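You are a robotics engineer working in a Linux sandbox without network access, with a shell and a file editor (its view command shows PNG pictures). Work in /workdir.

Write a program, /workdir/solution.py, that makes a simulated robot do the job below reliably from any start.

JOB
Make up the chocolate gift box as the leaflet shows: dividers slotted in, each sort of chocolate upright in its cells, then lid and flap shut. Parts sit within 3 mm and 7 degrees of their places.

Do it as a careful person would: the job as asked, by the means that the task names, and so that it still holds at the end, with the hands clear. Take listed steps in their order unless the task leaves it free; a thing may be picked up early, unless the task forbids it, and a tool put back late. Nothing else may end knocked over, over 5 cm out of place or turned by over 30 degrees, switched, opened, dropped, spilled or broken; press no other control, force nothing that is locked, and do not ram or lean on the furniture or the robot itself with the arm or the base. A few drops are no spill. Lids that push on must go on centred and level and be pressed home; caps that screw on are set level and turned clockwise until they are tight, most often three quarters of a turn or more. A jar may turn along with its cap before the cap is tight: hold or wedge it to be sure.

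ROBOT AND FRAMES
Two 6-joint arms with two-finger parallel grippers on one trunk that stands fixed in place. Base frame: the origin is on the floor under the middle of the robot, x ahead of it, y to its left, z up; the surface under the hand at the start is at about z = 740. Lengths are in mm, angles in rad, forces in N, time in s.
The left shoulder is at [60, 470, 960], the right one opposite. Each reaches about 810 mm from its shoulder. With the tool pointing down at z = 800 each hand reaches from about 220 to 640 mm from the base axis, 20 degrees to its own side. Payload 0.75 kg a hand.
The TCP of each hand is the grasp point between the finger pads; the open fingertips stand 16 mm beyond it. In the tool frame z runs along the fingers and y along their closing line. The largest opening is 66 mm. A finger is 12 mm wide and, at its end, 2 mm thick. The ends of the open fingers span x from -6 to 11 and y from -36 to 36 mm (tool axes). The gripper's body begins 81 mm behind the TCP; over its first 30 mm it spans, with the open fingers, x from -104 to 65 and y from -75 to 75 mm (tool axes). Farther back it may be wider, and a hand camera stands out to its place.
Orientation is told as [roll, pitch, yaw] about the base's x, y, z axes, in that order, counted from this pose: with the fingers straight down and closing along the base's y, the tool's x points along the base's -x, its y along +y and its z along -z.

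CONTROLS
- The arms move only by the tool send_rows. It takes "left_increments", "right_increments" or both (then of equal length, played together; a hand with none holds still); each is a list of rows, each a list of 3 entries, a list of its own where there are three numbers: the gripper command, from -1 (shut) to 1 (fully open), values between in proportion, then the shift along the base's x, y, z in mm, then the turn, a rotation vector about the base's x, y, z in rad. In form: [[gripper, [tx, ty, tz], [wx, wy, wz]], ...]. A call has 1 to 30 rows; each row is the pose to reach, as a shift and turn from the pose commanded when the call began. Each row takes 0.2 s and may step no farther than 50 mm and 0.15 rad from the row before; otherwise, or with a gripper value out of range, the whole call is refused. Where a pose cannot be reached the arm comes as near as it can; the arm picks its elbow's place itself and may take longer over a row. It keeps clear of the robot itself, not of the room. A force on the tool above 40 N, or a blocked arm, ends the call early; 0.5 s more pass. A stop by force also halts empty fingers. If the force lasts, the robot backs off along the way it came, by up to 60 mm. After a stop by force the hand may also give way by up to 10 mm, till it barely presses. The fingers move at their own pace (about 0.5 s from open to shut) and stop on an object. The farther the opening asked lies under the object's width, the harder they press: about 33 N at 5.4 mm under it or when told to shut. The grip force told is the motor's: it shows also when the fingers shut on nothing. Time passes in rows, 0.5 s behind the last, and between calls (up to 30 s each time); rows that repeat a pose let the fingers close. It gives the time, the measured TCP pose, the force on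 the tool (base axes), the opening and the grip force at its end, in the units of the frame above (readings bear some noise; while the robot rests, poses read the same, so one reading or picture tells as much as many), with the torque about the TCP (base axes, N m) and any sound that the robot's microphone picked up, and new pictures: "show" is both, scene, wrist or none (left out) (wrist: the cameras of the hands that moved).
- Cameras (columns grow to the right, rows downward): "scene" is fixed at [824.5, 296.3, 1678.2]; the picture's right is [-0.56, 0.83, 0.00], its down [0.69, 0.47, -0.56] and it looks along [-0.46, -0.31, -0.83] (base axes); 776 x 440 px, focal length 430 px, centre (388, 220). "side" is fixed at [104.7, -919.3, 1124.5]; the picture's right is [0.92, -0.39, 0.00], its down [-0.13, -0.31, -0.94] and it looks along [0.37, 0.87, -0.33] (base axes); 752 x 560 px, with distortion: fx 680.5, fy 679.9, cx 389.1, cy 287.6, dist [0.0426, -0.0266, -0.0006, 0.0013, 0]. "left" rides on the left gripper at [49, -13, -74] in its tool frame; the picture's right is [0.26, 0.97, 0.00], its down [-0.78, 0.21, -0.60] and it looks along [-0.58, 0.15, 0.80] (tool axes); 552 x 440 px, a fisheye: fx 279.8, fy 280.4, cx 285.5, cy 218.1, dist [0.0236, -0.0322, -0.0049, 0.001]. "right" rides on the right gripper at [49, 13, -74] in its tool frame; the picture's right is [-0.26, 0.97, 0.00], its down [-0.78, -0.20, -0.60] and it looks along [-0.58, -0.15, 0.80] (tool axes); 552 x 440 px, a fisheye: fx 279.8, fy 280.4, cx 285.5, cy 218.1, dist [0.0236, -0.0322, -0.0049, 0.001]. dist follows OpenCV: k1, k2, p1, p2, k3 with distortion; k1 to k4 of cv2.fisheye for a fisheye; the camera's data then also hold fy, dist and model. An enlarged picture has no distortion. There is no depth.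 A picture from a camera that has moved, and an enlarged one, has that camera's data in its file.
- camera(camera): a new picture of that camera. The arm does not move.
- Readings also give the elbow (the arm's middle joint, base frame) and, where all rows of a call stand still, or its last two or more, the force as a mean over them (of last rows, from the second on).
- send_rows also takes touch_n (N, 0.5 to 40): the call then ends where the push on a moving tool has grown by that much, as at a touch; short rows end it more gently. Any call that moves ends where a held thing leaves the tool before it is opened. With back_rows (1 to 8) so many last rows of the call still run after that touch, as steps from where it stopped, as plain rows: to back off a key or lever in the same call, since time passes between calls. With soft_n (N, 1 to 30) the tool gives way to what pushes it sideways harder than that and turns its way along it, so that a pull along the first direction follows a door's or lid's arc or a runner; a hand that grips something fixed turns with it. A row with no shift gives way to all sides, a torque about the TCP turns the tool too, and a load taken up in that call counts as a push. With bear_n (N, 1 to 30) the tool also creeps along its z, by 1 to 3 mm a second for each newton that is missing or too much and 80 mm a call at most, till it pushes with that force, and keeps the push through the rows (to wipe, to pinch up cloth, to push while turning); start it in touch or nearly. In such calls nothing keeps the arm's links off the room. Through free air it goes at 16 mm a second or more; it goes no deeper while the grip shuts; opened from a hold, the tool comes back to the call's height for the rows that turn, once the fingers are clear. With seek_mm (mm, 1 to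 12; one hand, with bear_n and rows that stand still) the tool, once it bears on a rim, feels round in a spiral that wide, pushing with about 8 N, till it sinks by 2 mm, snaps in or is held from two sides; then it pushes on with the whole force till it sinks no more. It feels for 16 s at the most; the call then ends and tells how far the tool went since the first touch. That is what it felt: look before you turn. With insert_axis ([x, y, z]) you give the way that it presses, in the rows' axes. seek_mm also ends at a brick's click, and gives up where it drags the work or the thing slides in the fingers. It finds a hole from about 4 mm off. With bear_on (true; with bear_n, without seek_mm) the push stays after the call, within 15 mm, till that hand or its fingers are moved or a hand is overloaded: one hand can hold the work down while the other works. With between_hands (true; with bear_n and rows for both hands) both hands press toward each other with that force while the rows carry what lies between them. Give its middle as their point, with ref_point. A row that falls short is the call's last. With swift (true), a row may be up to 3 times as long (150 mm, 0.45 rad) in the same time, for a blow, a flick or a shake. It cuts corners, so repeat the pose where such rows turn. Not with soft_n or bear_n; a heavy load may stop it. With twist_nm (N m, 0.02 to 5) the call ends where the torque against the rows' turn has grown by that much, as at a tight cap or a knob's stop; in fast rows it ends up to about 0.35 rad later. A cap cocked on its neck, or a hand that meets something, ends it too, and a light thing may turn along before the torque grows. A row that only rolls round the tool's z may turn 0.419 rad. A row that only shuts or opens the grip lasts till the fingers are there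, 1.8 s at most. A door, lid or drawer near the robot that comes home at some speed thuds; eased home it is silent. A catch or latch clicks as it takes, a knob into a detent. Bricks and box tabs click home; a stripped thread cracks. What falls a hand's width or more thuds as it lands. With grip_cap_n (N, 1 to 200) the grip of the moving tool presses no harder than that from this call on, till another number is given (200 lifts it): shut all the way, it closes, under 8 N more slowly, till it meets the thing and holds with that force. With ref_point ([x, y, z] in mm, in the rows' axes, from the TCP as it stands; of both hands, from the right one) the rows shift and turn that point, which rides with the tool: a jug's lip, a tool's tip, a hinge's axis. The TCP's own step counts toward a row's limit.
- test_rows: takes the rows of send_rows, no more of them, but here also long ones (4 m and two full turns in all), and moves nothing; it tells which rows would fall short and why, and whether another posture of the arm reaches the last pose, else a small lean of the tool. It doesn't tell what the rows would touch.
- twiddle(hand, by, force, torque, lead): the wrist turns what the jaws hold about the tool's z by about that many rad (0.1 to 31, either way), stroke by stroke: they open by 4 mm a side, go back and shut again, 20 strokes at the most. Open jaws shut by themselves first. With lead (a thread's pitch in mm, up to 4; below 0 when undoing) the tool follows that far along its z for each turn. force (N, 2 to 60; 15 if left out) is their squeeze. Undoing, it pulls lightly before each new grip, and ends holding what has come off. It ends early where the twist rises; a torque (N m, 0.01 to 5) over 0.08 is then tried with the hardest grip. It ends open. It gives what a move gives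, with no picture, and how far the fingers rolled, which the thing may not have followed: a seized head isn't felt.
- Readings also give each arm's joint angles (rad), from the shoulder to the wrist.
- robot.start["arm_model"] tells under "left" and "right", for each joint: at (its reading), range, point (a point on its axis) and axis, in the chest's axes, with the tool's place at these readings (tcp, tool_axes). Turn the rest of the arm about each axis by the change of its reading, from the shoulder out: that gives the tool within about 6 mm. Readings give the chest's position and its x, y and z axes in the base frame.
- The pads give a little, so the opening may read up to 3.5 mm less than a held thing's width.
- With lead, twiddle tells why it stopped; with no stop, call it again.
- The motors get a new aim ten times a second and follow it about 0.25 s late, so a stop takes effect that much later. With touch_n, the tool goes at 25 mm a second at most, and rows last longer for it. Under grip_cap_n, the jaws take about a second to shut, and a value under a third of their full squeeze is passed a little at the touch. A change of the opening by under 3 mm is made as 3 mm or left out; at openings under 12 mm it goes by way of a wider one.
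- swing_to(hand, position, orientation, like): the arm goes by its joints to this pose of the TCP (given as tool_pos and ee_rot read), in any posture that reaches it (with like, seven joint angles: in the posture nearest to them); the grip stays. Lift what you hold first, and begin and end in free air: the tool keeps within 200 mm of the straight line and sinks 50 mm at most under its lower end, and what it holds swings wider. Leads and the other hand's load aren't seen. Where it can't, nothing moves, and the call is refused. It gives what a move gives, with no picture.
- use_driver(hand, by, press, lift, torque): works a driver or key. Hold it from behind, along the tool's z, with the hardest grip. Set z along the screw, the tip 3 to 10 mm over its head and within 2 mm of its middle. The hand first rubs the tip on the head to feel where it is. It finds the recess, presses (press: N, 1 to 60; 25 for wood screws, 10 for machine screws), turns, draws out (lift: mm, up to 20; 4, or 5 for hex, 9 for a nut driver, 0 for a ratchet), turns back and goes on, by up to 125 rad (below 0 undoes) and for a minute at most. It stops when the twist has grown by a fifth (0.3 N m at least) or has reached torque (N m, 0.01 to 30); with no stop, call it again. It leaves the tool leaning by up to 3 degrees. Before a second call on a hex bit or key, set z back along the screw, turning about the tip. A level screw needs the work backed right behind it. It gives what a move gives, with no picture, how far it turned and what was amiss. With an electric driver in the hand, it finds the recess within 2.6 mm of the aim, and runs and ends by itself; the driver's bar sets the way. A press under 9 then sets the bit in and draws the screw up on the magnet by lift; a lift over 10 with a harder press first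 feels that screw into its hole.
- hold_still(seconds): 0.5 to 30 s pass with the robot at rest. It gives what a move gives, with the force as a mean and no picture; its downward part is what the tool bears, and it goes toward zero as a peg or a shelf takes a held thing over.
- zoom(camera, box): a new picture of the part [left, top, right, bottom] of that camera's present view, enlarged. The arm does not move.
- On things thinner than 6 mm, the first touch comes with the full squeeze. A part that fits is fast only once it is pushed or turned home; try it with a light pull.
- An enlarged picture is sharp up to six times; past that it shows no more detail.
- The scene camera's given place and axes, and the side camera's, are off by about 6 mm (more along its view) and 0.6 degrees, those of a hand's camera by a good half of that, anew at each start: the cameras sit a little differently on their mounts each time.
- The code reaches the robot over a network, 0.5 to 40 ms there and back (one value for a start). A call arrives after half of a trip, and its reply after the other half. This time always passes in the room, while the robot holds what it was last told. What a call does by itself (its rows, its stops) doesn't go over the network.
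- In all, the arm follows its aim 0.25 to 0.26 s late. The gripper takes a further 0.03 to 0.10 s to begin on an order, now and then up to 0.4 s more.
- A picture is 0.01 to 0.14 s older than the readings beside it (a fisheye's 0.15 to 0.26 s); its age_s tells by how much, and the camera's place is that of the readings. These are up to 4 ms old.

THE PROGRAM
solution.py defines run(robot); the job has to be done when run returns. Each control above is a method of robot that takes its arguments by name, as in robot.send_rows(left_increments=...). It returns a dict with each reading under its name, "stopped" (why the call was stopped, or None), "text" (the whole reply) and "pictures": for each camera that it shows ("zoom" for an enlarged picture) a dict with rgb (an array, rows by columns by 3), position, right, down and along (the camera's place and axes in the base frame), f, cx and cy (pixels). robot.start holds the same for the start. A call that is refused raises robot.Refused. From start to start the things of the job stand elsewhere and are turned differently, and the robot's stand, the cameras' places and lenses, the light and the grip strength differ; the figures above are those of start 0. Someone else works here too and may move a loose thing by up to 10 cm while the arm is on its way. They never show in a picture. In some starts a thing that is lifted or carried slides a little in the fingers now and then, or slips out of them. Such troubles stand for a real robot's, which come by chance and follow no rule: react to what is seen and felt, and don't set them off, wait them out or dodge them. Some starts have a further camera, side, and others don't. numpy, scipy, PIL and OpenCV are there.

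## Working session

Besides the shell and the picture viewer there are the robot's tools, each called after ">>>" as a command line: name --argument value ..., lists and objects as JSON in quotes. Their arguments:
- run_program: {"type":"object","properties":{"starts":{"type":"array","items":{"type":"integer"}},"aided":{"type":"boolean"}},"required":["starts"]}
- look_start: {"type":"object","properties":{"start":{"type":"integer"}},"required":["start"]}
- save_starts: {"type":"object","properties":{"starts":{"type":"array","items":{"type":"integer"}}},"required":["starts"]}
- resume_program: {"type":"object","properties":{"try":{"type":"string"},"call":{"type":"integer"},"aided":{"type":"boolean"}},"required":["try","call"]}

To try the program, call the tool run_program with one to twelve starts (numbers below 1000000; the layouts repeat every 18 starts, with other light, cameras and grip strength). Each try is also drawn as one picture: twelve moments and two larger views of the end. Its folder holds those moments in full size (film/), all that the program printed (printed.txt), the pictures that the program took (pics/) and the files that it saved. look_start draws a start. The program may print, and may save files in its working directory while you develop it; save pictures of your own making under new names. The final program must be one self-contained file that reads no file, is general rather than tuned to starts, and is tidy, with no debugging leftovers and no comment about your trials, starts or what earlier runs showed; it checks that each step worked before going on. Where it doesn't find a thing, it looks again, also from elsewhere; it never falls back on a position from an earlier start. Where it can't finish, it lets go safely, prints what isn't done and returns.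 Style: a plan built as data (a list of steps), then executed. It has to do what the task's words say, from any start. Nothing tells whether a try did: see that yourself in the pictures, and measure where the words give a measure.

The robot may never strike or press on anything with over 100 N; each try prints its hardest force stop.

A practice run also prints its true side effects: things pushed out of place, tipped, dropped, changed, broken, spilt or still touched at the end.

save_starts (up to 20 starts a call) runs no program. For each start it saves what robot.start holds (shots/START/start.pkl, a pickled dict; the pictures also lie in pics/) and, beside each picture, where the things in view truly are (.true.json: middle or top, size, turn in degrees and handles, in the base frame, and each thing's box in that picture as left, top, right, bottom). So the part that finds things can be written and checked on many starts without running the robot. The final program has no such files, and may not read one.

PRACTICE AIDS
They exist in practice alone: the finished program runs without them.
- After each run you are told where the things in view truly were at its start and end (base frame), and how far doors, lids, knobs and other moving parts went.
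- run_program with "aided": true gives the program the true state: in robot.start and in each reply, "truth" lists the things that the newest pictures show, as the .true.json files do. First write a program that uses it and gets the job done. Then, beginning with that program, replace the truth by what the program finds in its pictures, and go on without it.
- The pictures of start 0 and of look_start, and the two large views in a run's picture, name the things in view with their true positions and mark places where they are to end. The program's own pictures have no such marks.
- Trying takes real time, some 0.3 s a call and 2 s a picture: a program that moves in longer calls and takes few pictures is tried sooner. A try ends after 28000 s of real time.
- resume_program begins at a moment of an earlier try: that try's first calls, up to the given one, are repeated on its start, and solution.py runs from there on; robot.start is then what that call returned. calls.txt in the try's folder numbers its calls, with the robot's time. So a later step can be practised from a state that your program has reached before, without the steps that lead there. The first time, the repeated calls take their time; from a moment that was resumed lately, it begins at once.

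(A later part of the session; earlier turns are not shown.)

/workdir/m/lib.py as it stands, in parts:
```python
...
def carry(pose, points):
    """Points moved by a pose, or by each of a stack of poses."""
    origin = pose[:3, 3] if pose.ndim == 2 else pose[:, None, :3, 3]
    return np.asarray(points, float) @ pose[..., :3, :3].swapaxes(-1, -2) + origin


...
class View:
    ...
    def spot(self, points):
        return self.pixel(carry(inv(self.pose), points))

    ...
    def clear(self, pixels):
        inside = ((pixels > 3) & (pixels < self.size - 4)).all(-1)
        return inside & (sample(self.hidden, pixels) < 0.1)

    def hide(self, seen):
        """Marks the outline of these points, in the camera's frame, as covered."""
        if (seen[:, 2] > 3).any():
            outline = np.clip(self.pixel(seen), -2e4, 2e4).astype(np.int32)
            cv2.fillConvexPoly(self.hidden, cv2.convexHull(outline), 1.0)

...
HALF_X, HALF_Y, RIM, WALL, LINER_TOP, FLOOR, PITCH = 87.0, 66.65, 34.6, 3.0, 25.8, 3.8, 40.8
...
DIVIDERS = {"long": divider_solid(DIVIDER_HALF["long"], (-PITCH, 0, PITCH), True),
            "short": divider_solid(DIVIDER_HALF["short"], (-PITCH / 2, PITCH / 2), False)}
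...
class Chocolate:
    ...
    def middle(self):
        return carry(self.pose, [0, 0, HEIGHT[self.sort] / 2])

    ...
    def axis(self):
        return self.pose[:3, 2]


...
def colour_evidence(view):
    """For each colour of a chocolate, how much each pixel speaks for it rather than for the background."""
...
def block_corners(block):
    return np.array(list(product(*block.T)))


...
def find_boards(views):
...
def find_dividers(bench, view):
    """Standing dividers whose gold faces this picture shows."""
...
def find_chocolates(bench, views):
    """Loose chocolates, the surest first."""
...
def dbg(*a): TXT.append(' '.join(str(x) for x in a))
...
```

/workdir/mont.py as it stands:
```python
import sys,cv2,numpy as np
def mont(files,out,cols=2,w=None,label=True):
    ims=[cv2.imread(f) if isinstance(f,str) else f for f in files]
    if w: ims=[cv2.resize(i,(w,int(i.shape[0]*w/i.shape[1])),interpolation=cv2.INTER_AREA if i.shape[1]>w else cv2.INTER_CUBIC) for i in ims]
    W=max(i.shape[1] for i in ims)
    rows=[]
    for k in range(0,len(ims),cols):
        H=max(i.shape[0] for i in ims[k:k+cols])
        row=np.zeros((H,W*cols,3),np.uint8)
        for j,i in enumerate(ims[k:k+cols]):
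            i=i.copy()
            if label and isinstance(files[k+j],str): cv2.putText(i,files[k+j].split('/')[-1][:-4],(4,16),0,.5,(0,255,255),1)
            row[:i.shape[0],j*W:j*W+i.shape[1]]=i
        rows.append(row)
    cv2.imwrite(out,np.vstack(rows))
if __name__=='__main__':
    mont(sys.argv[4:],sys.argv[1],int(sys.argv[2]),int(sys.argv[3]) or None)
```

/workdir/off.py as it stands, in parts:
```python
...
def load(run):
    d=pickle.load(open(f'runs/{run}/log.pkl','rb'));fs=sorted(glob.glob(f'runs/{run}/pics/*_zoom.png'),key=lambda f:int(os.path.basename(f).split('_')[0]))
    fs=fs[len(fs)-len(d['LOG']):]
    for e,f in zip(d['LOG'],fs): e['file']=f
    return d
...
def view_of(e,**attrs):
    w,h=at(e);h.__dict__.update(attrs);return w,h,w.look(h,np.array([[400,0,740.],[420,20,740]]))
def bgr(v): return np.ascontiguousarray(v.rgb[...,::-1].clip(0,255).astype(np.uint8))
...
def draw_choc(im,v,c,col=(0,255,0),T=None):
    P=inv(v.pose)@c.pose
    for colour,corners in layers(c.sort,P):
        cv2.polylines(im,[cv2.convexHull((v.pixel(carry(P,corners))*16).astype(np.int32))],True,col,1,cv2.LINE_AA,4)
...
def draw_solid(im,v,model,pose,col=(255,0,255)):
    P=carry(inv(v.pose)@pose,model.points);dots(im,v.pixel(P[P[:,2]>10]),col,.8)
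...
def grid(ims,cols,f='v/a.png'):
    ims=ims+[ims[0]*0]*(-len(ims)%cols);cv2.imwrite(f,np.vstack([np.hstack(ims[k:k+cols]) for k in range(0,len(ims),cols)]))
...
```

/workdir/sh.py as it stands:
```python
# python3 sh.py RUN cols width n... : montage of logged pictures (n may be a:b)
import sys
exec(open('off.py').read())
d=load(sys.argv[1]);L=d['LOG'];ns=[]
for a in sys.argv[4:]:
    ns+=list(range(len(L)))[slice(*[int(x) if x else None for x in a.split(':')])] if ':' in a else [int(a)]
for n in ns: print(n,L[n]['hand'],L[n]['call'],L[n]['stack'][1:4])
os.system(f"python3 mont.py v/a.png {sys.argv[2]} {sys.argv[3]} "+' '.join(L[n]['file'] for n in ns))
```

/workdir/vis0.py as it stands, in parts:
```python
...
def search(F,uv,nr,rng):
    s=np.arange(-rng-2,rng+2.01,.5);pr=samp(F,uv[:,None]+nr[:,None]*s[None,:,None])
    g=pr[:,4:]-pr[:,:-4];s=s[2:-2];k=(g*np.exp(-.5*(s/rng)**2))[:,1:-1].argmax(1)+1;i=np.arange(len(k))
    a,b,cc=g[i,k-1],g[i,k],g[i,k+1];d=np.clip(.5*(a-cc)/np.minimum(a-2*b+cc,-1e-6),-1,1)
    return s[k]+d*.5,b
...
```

View /workdir/runs/032_start17/film.png

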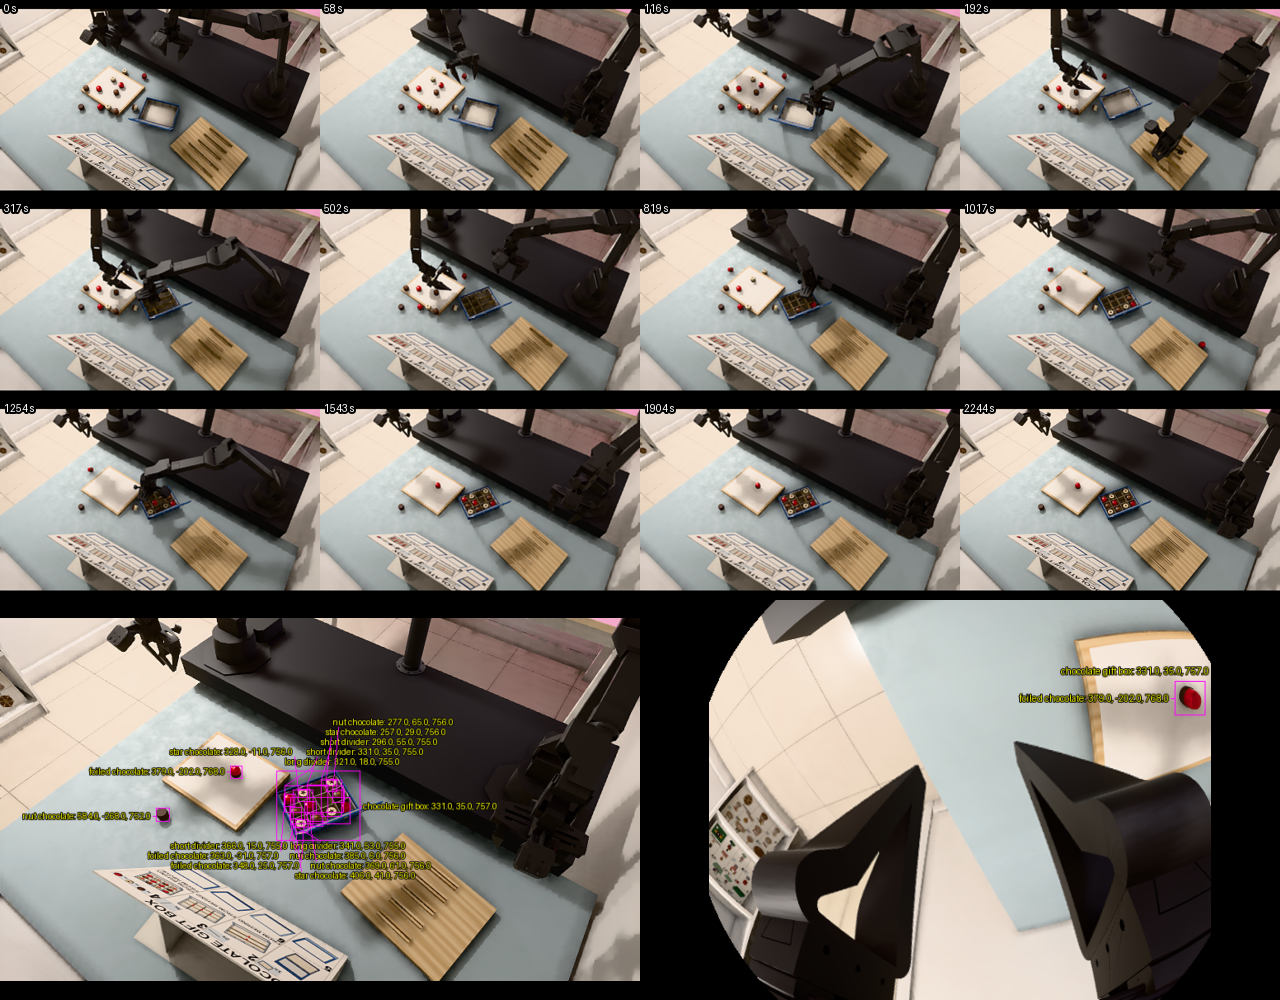

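```bash
cd /workdir && sed -n '/placed 5 foil/,/== choc6/p;/placed 7 nut/,/== choc9/p' runs/032_start17/dbg.txt | sed 's/np.float64//g' | cut -c1-260; sed -n 468,474p runs/032_start17/calls.txt | cut -c1-250; python3 sh.py 032_start17 4 450 130 131 132 153 154 162 163 175 >/dev/null
```

```text
   placed 5 foil [-0.2 -1.9] 1.0 1.09 [('foil', [315.0, 47.0, 757.0], 0)]
      settle left 4 [0.7 1.  4.4] call 470
      settle left 2 [0.3 0.4 3. ] call 472
!! Trouble('the left arm stopped: stopped in row 5 (left hand): the held thing left the tool; the commanded pose is now the measured one') ['pack_chocolate', 'settle_cell', 'pinch_to_middle', 'f', 'grip', 'play'] call 473 pic 132
    1007.2 heard: thud
== choc6 call 496 pic 141 t 1016.7 real 865 cpu 52
   placed 7 nut [-0.1 -1.8] 0.99 1.05 [('nut ', [383.0, 5.0, 756.0], 0)]
      settle left 3 [0.7 0.3 5.5] call 569
      settle left 4 [0.8 2.  4.9] call 573
!! Trouble('the left arm stopped: stopped in row 7 (left hand): the held thing left the tool; the commanded pose is now the measured one') ['pack_chocolate', 'settle_cell', 'pinch_to_middle', 'f', 'grip', 'play'] call 574 pic 154
== choc9 call 597 pic 163 t 1214.9 real 1028 cpu 60
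468 960.7 s send_rows
469 962.0 s send_rows
470 963.3 s send_rows
471 964.6 s send_rows
472 965.9 s send_rows
473 967.7 s send_rows
474 970.0 s send_rows
```

View /workdir/v/a.png

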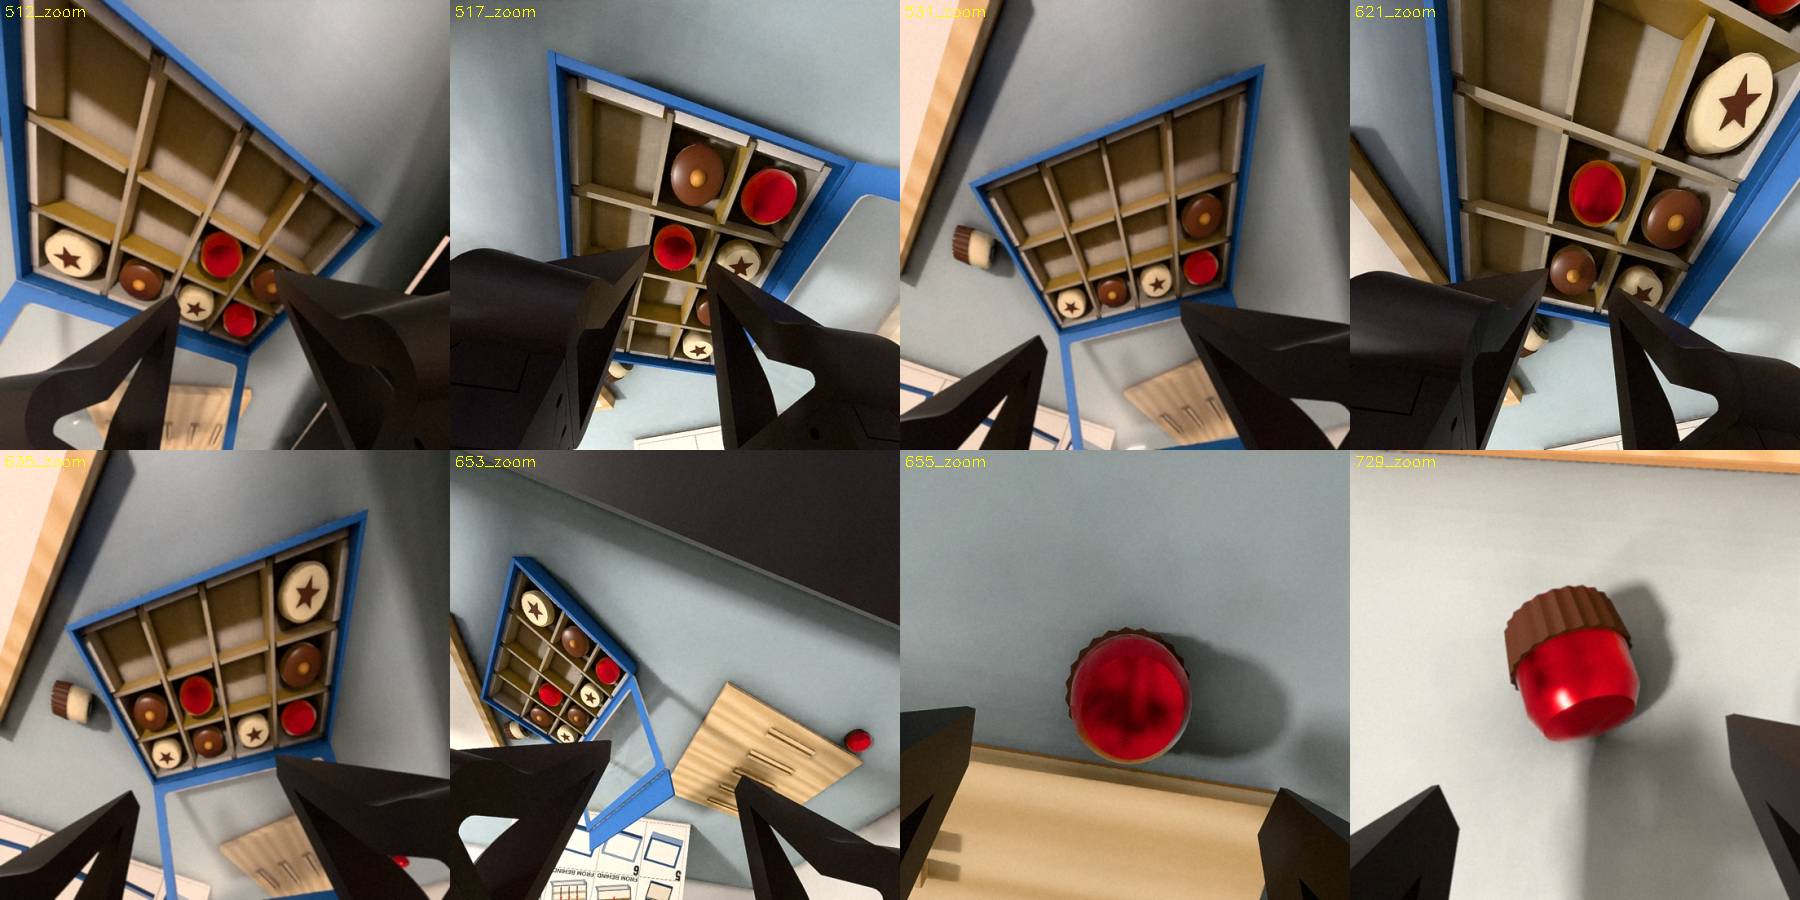

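```bash
cd /workdir && cat > t35.py <<'EOF'
# python3 t35.py RUN.. : placements: settle calls, error before release, offset after
import sys,re,numpy as np
for run in sys.argv[1:]:
    L=open(f'runs/{run}/dbg.txt').read().split('\n');out=[]
    for k,l in enumerate(L):
        if l.startswith('   cell'):
            a=[float(x) for x in re.search(r'\[([^\]]*)\]',l).group(1).split()];s=re.search(r'settle (\w)\w* (\d+) \[([^\]]*)\]',L[k-1])
            p=next((x for x in L[k:k+8] if 'placed' in x),None)
            if p: m=re.search(r'placed (\d+) (\w)\w* \[([^\]]*)\] (\S+) (\S+)',p);b=[float(x) for x in m.group(3).split()]
            out.append(f"{m.group(2)}{m.group(1)}{s.group(1)} n{s.group(2)} e{np.hypot(*a[:2]):.1f} z{a[2]:.0f}>{np.hypot(*b):.1f}" if p else '?')
    print(run,' | '.join(out))
EOF
python3 t35.py 032_start{0,5,12,17}; sed -n '/== choc11/,$p' runs/032_start17/dbg.txt | grep "see \|hold" | head -12 | sed 's/np.float64//g' | cut -c1-140
```

```text
032_start0 n2r n1 e0.4 z3>1.3 | s1r n1 e0.7 z5>1.1 | s3r n1 e0.1 z3>0.5 | s8r n5 e0.4 z4>1.5 | f0r n6 e0.5 z6>0.9 | n4r n6 e0.7 z8>0.2 | n7r n4 e0.7 z6>0.7 | n9r n4 e0.6 z4>0.9 | f5r n4 e0.7 z6>0.5 | f6r n3 e0.4 z4>1.6 | f11r n2 e0.6 z6>1.1 | s10r n4 e0.6 z6>0.6
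032_start5 n2r n6 e0.6 z5>1.4 | f0r n4 e0.6 z6>1.2 | s1r n6 e2.5 z7>3.2 | n4r n5 e0.1 z6>0.4 | f5r n6 e1.0 z7>1.6 | n7r n2 e0.2 z7>3.4 | s3r n1 e0.4 z4>1.7 | f6r n1 e0.7 z6>1.1 | n9r n1 e0.6 z3>1.2 | f11r n4 e0.7 z6>0.9 | s8r n2 e0.4 z6>0.8 | s10r n2 e0.1 z6>0.9
032_start12 f0r n6 e0.2 z2>0.4 | s1r n1 e0.2 z4>0.5 | n2r n6 e0.5 z5>0.7 | f5r n2 e0.7 z6>0.9 | s3r n3 e0.3 z9>0.2 | n4r n4 e0.7 z8>0.8 | f6r n1 e0.5 z6>1.6 | n7r n3 e0.7 z4>0.8 | n9r n1 e0.6 z3>1.3 | s8r n3 e0.3 z6>0.9 | f11r n4 e0.7 z4>0.6 | s10r n6 e1.5 z4>1.9
032_start17 n2r n1 e0.2 z8>0.4 | f0r n1 e0.4 z6>1.3 | n4r n6 e1.1 z5>1.4 | s1r n4 e0.5 z7>1.3 | s3r n3 e0.7 z3>1.4 | f5r n6 e2.1 z2>1.9 | s8r n6 e1.3 z1>1.1 | f6r n5 e0.4 z6>0.4 | n7r n6 e1.3 z4>1.8 | f11l n6 e0.6 z3>1.4 | s10l n1 e0.3 z7>0.9
   see foil [ 377.6 -420.1  753.7] [ 0.5 -0.9 -0. ] -0.49722253689708396 9.5 ('right', (-45.0), 44)
   hold [-0.2  0.2 -0.8] [-45.  -44.2] 1.0 1
   see foil [ 379.2 -200.3  768.6] [0. 0. 1.] -0.25293777435911124 7.1 ('right', (0.0), 44)
   hold [-1.1 -0.1 -1.3] [0.  0.4] 1.0 1
   see foil [ 380.4 -199.4  768.6] [0. 0. 1.] -0.17488611025316914 7.0 ('right', (0.0), 44)
   hold [ 0.3  0.  -0.6] [0.  0.2] 1.0 1
   see foil [ 379.5 -200.1  768.6] [0. 0. 1.] -0.05389952452162561 7.0 ('right', (0.0), 44)
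   hold [-0.5 -0.1 -0.9] [0.  0.4] 1.0 1
   see foil [ 381.3 -200.6  768.6] [0. 0. 1.] -0.12532105540776683 7.0 ('right', (0.0), 44)
   hold [ 0.8 -0.  -1.4] [0.  0.1] 1.0 1
   see foil [ 381.1 -199.6  768.6] [0. 0. 1.] -0.06418936806892361 7.0 ('right', (0.0), 44)
   hold [-0.4 -0.  -0.2] [ 0. -0.] 1.0 1
```

```bash
cd /workdir && sed -n '/== choc2 /,/== choc3/p;/== choc5 /,/== choc6/p' runs/032_start5/dbg.txt | sed 's/np.float64//g' | cut -c1-150;  sed -n '/== choc8 /,/== choc9/p' runs/032_start5/dbg.txt | grep -v "settle \|grip " | sed 's/np.float64//g' | cut -c1-150
```

```text
== choc2 call 290 pic 87 t 557.5 real 519 cpu 26
   see star [ 506.9 -234.2  767.5] [-0. -0.  1.] 4.494450609384444 3.3 ('right', (-22.0), 44)
      settle right 1 [ 2.5  1.9 10.2] call 293
      settle right 2 [0.9 0.  7.7] call 295
      grip right 0.0 24.8 6.1 [ 508.  -239.3  791. ] call 296
   hold [-1.1 -0.2 -0.4] [-22.5 -22.2] 1.0 1
   hold [ 0.2 -0.  -0. ] [-22.2 -22.4] 0.93 1
      settle right 1 [1.7 1.4 6.7] call 301
      settle right 6 [ 2.5  0.1 10.7] call 308
   cell [ 2.  -1.5  7.4 -0.3 -0.5 -0.1] 24.8 yaw 135
      grip right 28.4 28.8 0.1 [337.9  90.1 785.5] call 309
   placed 1 star [-1.4  2.9] 0.91 0.75 [('star', [339.0, 94.0, 756.0], 0)]
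      settle left 2 [0.6 0.8 2.1] call 319
      settle left 4 [1.  0.2 6.8] call 323
      grip left 25.5 25.4 0.0 [332.9  90.4 782. ] call 324
      grip left 29.0 28.6 0.1 [333.2  90.7 782. ] call 325
   placed 1 star [0. 1.] 1.0 0.72 [('star', [340.0, 93.0, 756.0], 0)]
== choc3 call 328 pic 93 t 626.6 real 573 cpu 28
== choc5 call 374 pic 101 t 712.1 real 646 cpu 32
   see nut [ 501.4 -322.   767.1] [-0. -0.  1.] 3.009103817313189 2.1 ('right', (-7.0), 44)
      settle right 1 [1.5 1.1 2.6] call 377
      settle right 1 [0.7 0.4 2.5] call 378
      grip right 0.0 26.2 6.6 [ 501.2 -323.7  789.7] call 379
   hold [ 0.8 -0.2 -1.4] [-7.5 -7.6] 1.0 1
   hold [ 0.1 -0.1  0.1] [-7.6 -7.8] 0.94 1
      settle right 1 [1.1 2.5 2.6] call 384
      settle right 2 [0.2 0.3 3.3] call 387
   cell [ 0.2  0.1  6.8  0.1 -0.2  0.1] 26.2 yaw 45
      grip right 29.8 30.1 0.0 [385.   16.3 785.3] call 388
   placed 7 nut [-3.4 -0.2] 0.96 1.03 [('nut ', [385.0, 16.0, 756.0], 0)]
      settle left 4 [1.5 0.3 7.6] call 400
      settle left 4 [ 1.6  1.4 11. ] call 404
      grip left 25.5 26.3 4.3 [383.5  11.1 782. ] call 405
      grip left 29.9 30.2 0.1 [383.2  11.6 781.8] call 406
   placed 7 nut [-2.3  0.5] 0.97 0.72 [('nut ', [383.0, 18.0, 756.0], 0)]
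      settle left 2 [0.2 0.2 4.7] call 413
      settle left 4 [1.2 0.8 6.8] call 417
      grip left 25.5 26.2 5.0 [383.6  13.9 783.7] call 418
      grip left 29.8 30.2 0.1 [384.2  14.1 784.2] call 419
   placed 7 nut [-0.6 -1.3] 0.97 1.02 [('nut ', [384.0, 16.0, 756.0], 0)]
== choc6 call 422 pic 109 t 799.9 real 727 cpu 35
== choc8 call 477 pic 119 t 908.3 real 816 cpu 41
   see nut [ 607.1 -212.1  754.8] [ 0.3 -0.9 -0.1] -9.764575108827671 13.8 ('right', (-67.0), 44)
   see star [ 601.2 -209.2  754.8] [ 1.  -0.  -0.1] 0.5447001738834842 15.1 ('right', (-113.0), 44)
   see nut [ 605.8 -208.4  755.2] [ 0.4 -0.9 -0.2] -6.90801135452989 13.9 ('right', (-67.0), 44)
   see star [ 601.7 -208.7  754.9] [ 1.  -0.  -0.1] 0.9575262780119829 15.1 ('right', (-113.0), 44)
!! Trouble("the looks at a chocolate don't agree") ['pack_chocolate', 'pick_chocolate'] call 485 pic 123
   see nut [449.  -75.6 754.2] [ 0.1  0.2 -1. ] 1.3510907581897982 17.5 ('right', (150.0), 44)
   see nut [444.8 -79.5 752.4] [ 0.  0. -1.] 2.991545162108764 16.9 ('right', (142.0), 44)
   hold [-2.1 -0.2  0.1] [142.5 141.6] 1.0 1
   see nut [ 423.2 -319.3  768.7] [-0.5 -0.9 -0. ] 2.173881202898883 10.0 ('right', (53.0), 44)
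   see nut [ 416.3 -317.4  768.7] [-0.5 -0.9  0. ] 2.159624037695721 9.5 ('right', (53.0), 44)
   hold [ 0.7 -0.2 -1.3] [52.5 52.7] 1.0 1
   see nut [ 397.8 -263.7  767. ] [ 0. -0.  1.] 1.8582319105618126 1.6 ('right', (0.0), 44)
   hold [ 0.5 -0.3  0.3] [ 0.  -0.2] 1.0 1
   hold [-0.1 -0.1  0.3] [-0.2 -0.2] 0.87 1
   cell [ 0.2 -0.6  3.1  0.  -0.  -0.1] 26.3 yaw 45
   placed 9 nut [ 0.9 -0.8] 0.96 1.04 [('nut ', [296.0, 20.0, 756.0], 0)]
== choc9 call 595 pic 160 t 1184.3 real 1024 cpu 61
```

```bash
cd /workdir && python3 t29.py 032_start5 119 120 121 122 | sed 's/array//g' | cut -c1-220; cat > t36.py <<'EOF'
# python3 t36.py RUN.. : true offsets in the last aided picture that shows the box and its contents
import sys,pickle,numpy as np
for run in sys.argv[1:]:
    d=pickle.load(open(f'runs/{run}/log.pkl','rb'))
    for tag,e in (('insp',[e for e in d['LOG'] if 'inspect_box' in e['stack']][-1]),('end',d['LOG'][-1])):
        T=e['truth'];b=[t for t in T if 'box' in t['name']][0];a=np.radians(b.get('yaw',b.get('turn')));R=np.array([[np.cos(a),-np.sin(a)],[np.sin(a),np.cos(a)]]);out=[]
        for t in T:
            if t['name'].endswith('chocolate'):
                p=(np.array(t['centre'][:2])-b['centre'][:2])@R;c=int(round(p[0]/41+1.5));r=int(round(1-p[1]/41));o=p-[(c-1.5)*41,(1-r)*41];out.append((r*4+c,f"{t['name'][0]}{r*4+c}:{o[0]:.1f},{o[1]:.1f}"+(f"T{t['tilt']}" if t['tilt'] else '')))
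        print(run,tag,' '.join(x for _,x in sorted(out)))
EOF
python3 t36.py 032_start{0,5,12}; for s in 0 5 12; do sed -n '/== choc12/,/== insp/p' runs/032_start$s/dbg.txt | grep placed | sed 's/ *placed //; s/\] .*/]/' | tr '\n' ' '; echo; done
```

```text
119 [(1.14, 0.91, 'nut', ([ 0.3, -0.9, -0.1])), (1.13, 0.61, 'nut', ([ 0.1,  0.1, -1. ])), (0.74, 0.99, 'star', ([ 1. , -0. , -0.1])), (0.87, 0.54, 'nut', ([0.8, 0.5, 0. ])), (0.74, 0.59, 'nut', ([-1. , -0.2,  0. ]))]
120 [(0.85, 1.0, 'star', ([ 1. , -0. , -0.1]))]
121 [(1.12, 0.81, 'nut', ([ 0.4, -0.9, -0.2])), (0.99, 0.78, 'nut', ([-0.4,  0.9,  0.1])), (0.88, 0.65, 'nut', ([-0.,  0., -1.])), (0.91, 0.55, 'nut', ([ 0.7,  0.7, -0. ])), (0.86, 0.58, 'nut', ([-0.5, -0.9, -0. ]))]
122 [(0.83, 1.0, 'star', ([ 1. , -0. , -0.1]))]
032_start0 insp f0:0.3,-0.6 n2:1.1,-1.6 s3:1.2,0.6 n4:1.1,-0.3 f6:-1.3,0.4 n7:1.6,-0.4 s8:-0.3,-0.1 n9:1.6,0.8 s10:0.9,0.3 f11:0.6,1.1
032_start0 end f0:-0.2,0.2 n2:-0.3,-1.2 s3:1.2,0.6 n4:0.6,0.5 f6:-2.1,-0.1 n7:0.3,-0.1 s8:-1.7,0.3 n9:0.7,0.3 s10:0.4,1.2 f11:-0.3,0.6
032_start5 insp s1:-0.2,1.5 n2:-1.5,0.3 s3:0.7,-0.9 n4:0.4,-0.4 f5:-0.3,1.2 f6:0.3,-1.2 n7:-1.6,-1.5 s8:-0.2,0.1 n9:0.7,-0.9 f11:-0.9,-1.3
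032_start5 end s1:-1.0,1.0 n2:-2.4,-0.2 s3:0.2,-0.1 n4:-0.4,-0.9 f5:-1.1,0.6 f6:-0.3,-0.3 n7:-2.1,-0.6 s8:-1.0,-0.4 n9:0.7,-0.9 f11:-0.6,0.1
032_start12 insp n2:-0.5,0.0 s3:-0.1,0.6 n4:-0.3,1.2 f5:0.1,1.8 f6:-1.1,1.2 n7:-0.7,1.8 s8:-0.5,0.2 n9:0.7,1.4 s10:-0.5,0.8 f11:-0.3,-0.0
032_start12 end n2:-1.2,-0.2 s3:-1.4,0.5 n4:-0.5,0.9 f5:-0.1,0.8 f6:-1.9,0.2 n7:-1.3,1.5 s8:-1.4,-0.1 n9:-0.0,1.8 s10:-0.6,-0.4 f11:-0.2,-0.5
0 foil [-0.7  0. ] 1 star [-0.1  0.3] 2 nut [ 0.1 -1.6] 3 star [1.5 0.3] 4 nut [ 0.3 -0.2] 5 foil [ 0.4 -0.6] 6 foil [-1.9 -0.8] 7 nut [ 1.  -0.6] 8 star [ 1.5 -2.9] 9 nut [0.8 0.5] 10 star [ 0.6 -0.2] 11 foil [0.6 0.4] 8 star [ 1.3 -2.8] 8 star [-1.3 -0.4] 
0 foil [-1.3  0.7] 1 star [-0.2  1.4] 2 nut [-1.4  0.3] 3 star [ 1.4 -0.8] 4 nut [ 0.  -0.4] 5 foil [-0.6  1.4] 6 foil [ 0.5 -0.5] 7 nut [-0.9 -1. ] 8 star [-0.5 -0.2] 9 nut [ 0.7 -0.7] 10 star [ 0.7 -0.4] 11 foil [ 0.1 -0.9] 
0 foil [-1.  0.] 1 star [-0.5 -0.4] 2 nut [ 0.  -0.3] 3 star [0.1 0.3] 4 nut [-0.9  1.4] 5 foil [-0.2  1.1] 6 foil [-1.4  0.7] 7 nut [-0.9  1.1] 8 star [-1.2  0.2] 9 nut [-0.   1.5] 10 star [-0.6 -0.3] 11 foil [-0.2 -1. ] 
```

View /workdir/v/a.png

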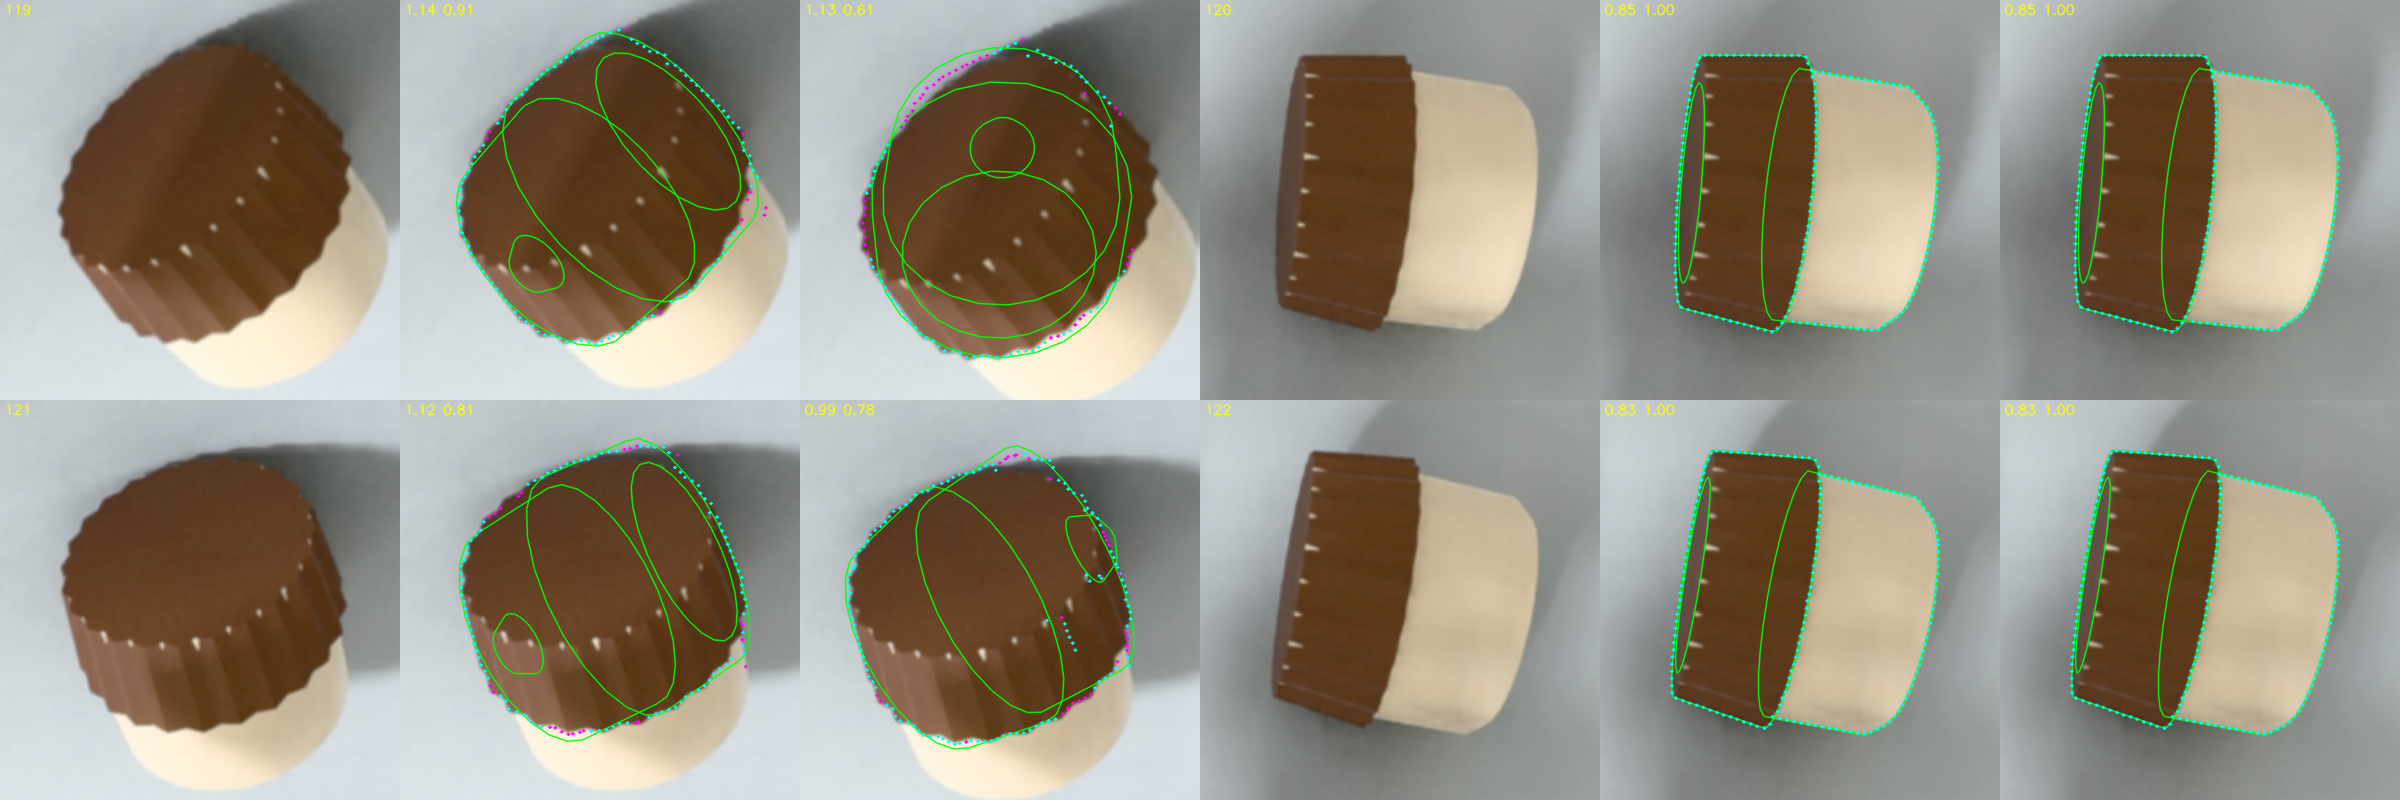

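```bash
cd /workdir && cat > t36.py <<'EOF'
# python3 t36.py RUN.. : true offsets (mean, worst) from inspection to the end
import sys,pickle,numpy as np
for run in sys.argv[1:]:
    d=pickle.load(open(f'runs/{run}/log.pkl','rb'));k=[e['n'] for e in d['LOG'] if 'inspect_box' in e['stack']][-1]
    for e in d['LOG'][k:]:
        T=e['truth'];b=[t for t in T if 'box' in t['name']][0];D=[t['centre'][:2] for t in T if 'divider' in t['name']];C=np.array([t['centre'][:2] for t in T if t['name'].endswith('chocolate')])
        if len(C)<3: continue
        mid=np.mean(D+[b['centre'][:2]],0) if len(D)==5 else np.array(b['centre'][:2])
        a=np.radians(b.get('yaw',b.get('turn')));R=np.array([[np.cos(a),-np.sin(a)],[np.sin(a),np.cos(a)]]);p=(C-mid)@R;o=p-(np.round(p/41-[.5,0])+[.5,0])*41
        print(run,e['n'],e['stack'][2:4],len(D),len(C),mid.round(1),b.get('yaw',b.get('turn')),'mean',o.mean(0).round(1),'worst',np.hypot(*o.T).max().round(1))
EOF
python3 t36.py 032_start{0,5,12} 031_start3
```

```text
032_start0 200 ['check_cell', 'settle_cell'] 5 10 [342.3  19.7] -29.0 mean [0.2 0.1] worst 1.8
032_start0 201 ['begin_stroke', 'shut_lid'] 5 10 [342.3  19.7] -29.0 mean [0.2 0.1] worst 1.8
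032_start0 202 ['see_lid', 'shut_lid'] 5 10 [342.3  19.7] -29.0 mean [0.2 0.1] worst 1.8
032_start0 203 ['begin_stroke', 'shut_flap'] 5 10 [342.3  19.7] -29.0 mean [0.2 0.1] worst 1.8
032_start0 204 ['see_lid', 'shut_flap'] 5 10 [344.8  24. ] -29.0 mean [0.  0.3] worst 2.0
032_start5 185 ['look_into_box', 'inspect_box'] 5 10 [335.   45.2] -32.0 mean [-0.2 -0.4] worst 2.2
032_start5 186 ['begin_stroke', 'shut_lid'] 5 10 [335.   45.2] -32.0 mean [-0.2 -0.4] worst 2.2
032_start5 187 ['see_lid', 'shut_lid'] 5 10 [335.   45.2] -32.0 mean [-0.2 -0.4] worst 2.2
032_start5 188 ['begin_stroke', 'shut_flap'] 5 10 [335.   45.2] -32.0 mean [-0.2 -0.4] worst 2.2
032_start5 189 ['see_lid', 'shut_flap'] 5 10 [336.7  47.3] -32.0 mean [-0.3 -0.3] worst 1.9
032_start12 164 ['look_into_box', 'inspect_box'] 5 10 [335.2  11. ] -38.0 mean [-0.5  0.8] worst 1.9
032_start12 165 ['begin_stroke', 'shut_lid'] 5 10 [335.2  11. ] -38.0 mean [-0.5  0.8] worst 1.9
032_start12 166 ['see_lid', 'shut_lid'] 5 10 [335.2  11. ] -38.0 mean [-0.5  0.8] worst 1.9
032_start12 167 ['begin_stroke', 'shut_flap'] 5 10 [335.2  11. ] -38.0 mean [-0.5  0.8] worst 1.9
032_start12 168 ['see_lid', 'shut_flap'] 5 10 [337.8  14.2] -37.0 mean [-0.6  0.4] worst 1.8
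031_start3 89 ['look_into_box', 'inspect_box'] 5 10 [342.   34.8] -27.0 mean [0.3 0.2] worst 2.1
031_start3 90 ['begin_stroke', 'shut_lid'] 5 10 [342.   34.8] -27.0 mean [0.3 0.2] worst 2.1
031_start3 91 ['see_lid', 'shut_lid'] 5 10 [342.   34.8] -27.0 mean [0.3 0.2] worst 2.1
031_start3 92 ['begin_stroke', 'shut_flap'] 5 10 [342.   34.8] -27.0 mean [0.3 0.2] worst 2.1
031_start3 93 ['see_lid', 'shut_flap'] 5 10 [342.8  35.8] -27.0 mean [-0.1 -0.1] worst 1.9
```

```bash
cd /workdir && cat > t28.py <<'EOF'
# python3 t28.py RUN:first.. : survey of 8 pictures from first on (default: first survey)
import sys
exec(open('off.py').read())
ims=[]
for arg in sys.argv[1:]:
    run,first=(arg+':').split(':')[:2];d=load(run);L=d['LOG'];first=int(first) if first else next(e['n'] for e in L if 'survey' in e['stack'])
    views=[];es=[]
    for e in L[first:]:
        if 'survey' not in e['stack']: break
        w,h,v=view_of(e);es.append(e)
        v.hide(carry(inv(v.pose) @ w.bench.box, block_corners(np.array([[-93, -73, 0], [93, 73, RIM]]))));views.append(v)
    b=w.bench
    if not b.boards: b.boards=find_boards(views)
    found=find_chocolates(b,views);tr={tuple(t['centre']):t for e in es for t in e['truth'] or [] if t['name'].endswith('chocolate') and norm(np.array(t['centre'][:2])-b.box[:2,3])>75}
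    print(arg,len(found),'wanted',12-len(b.packed),'dividers',[''.join(x.kind[0] for x in find_dividers(b,v)) for v in views])
    print('  missed',[(t['name'][:4],t['centre'],t['tilt']) for t in tr.values() if all(norm(c.middle-t['centre'])>22 for c in found)])
    print('  wrong',[(c.sort,round(c.axis[2]),t['name'][:4],t['centre'],t['tilt']) for t in tr.values() for c in found if norm(c.middle-t['centre'])<=22 and (c.sort[0]!=t['name'][0] or abs(c.axis[2]-np.cos(np.radians(t['tilt'])))>.5)])
    print('  extra',[(c.sort,c.middle.round()) for c in found if all(norm(c.middle-t['centre'])>22 for t in tr.values())])
    for k,v in enumerate(views):
        im=bgr(v);ev=colour_evidence(v)
        for x in find_dividers(b,v): draw_solid(im,v,DIVIDERS[x.kind],x.pose)
        for n,c in enumerate(found):
            if v.clear(v.spot(c.middle)[None])[0] and carry(inv(v.pose),c.middle)[2]>50: draw_choc(im,v,c)
        ims.append(cv2.resize(im,(440,440)))
grid(ims[:16],4)
EOF
python3 t28.py 032_start0 032_start17
```

```text
032_start0 11 wanted 12 dividers ['', '', '', '', 'llsss', 'll', 'll', 'sss']
  missed [('star', [287.0, -111.0, 752.0], 180)]
  wrong [('nut', 0, 'nut ', [278.0, -242.0, 752.0], 180)]
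  extra [('foil', array([ 460., -111.,  754.])), ('star', array([ 516., -226.,  768.]))]
032_start17 11 wanted 12 dividers ['', '', '', '', 'llss', 'll', 'l', 's']
  missed [('star', [360.0, -254.0, 767.0], 0)]
  wrong [('foil', 1, 'foil', [236.0, -133.0, 753.0], 180), ('nut', 0, 'nut ', [584.0, -268.0, 752.0], 180)]
  extra [('foil', array([ 368., -189.,  768.])), ('star', array([ 521., -147.,  752.]))]
```

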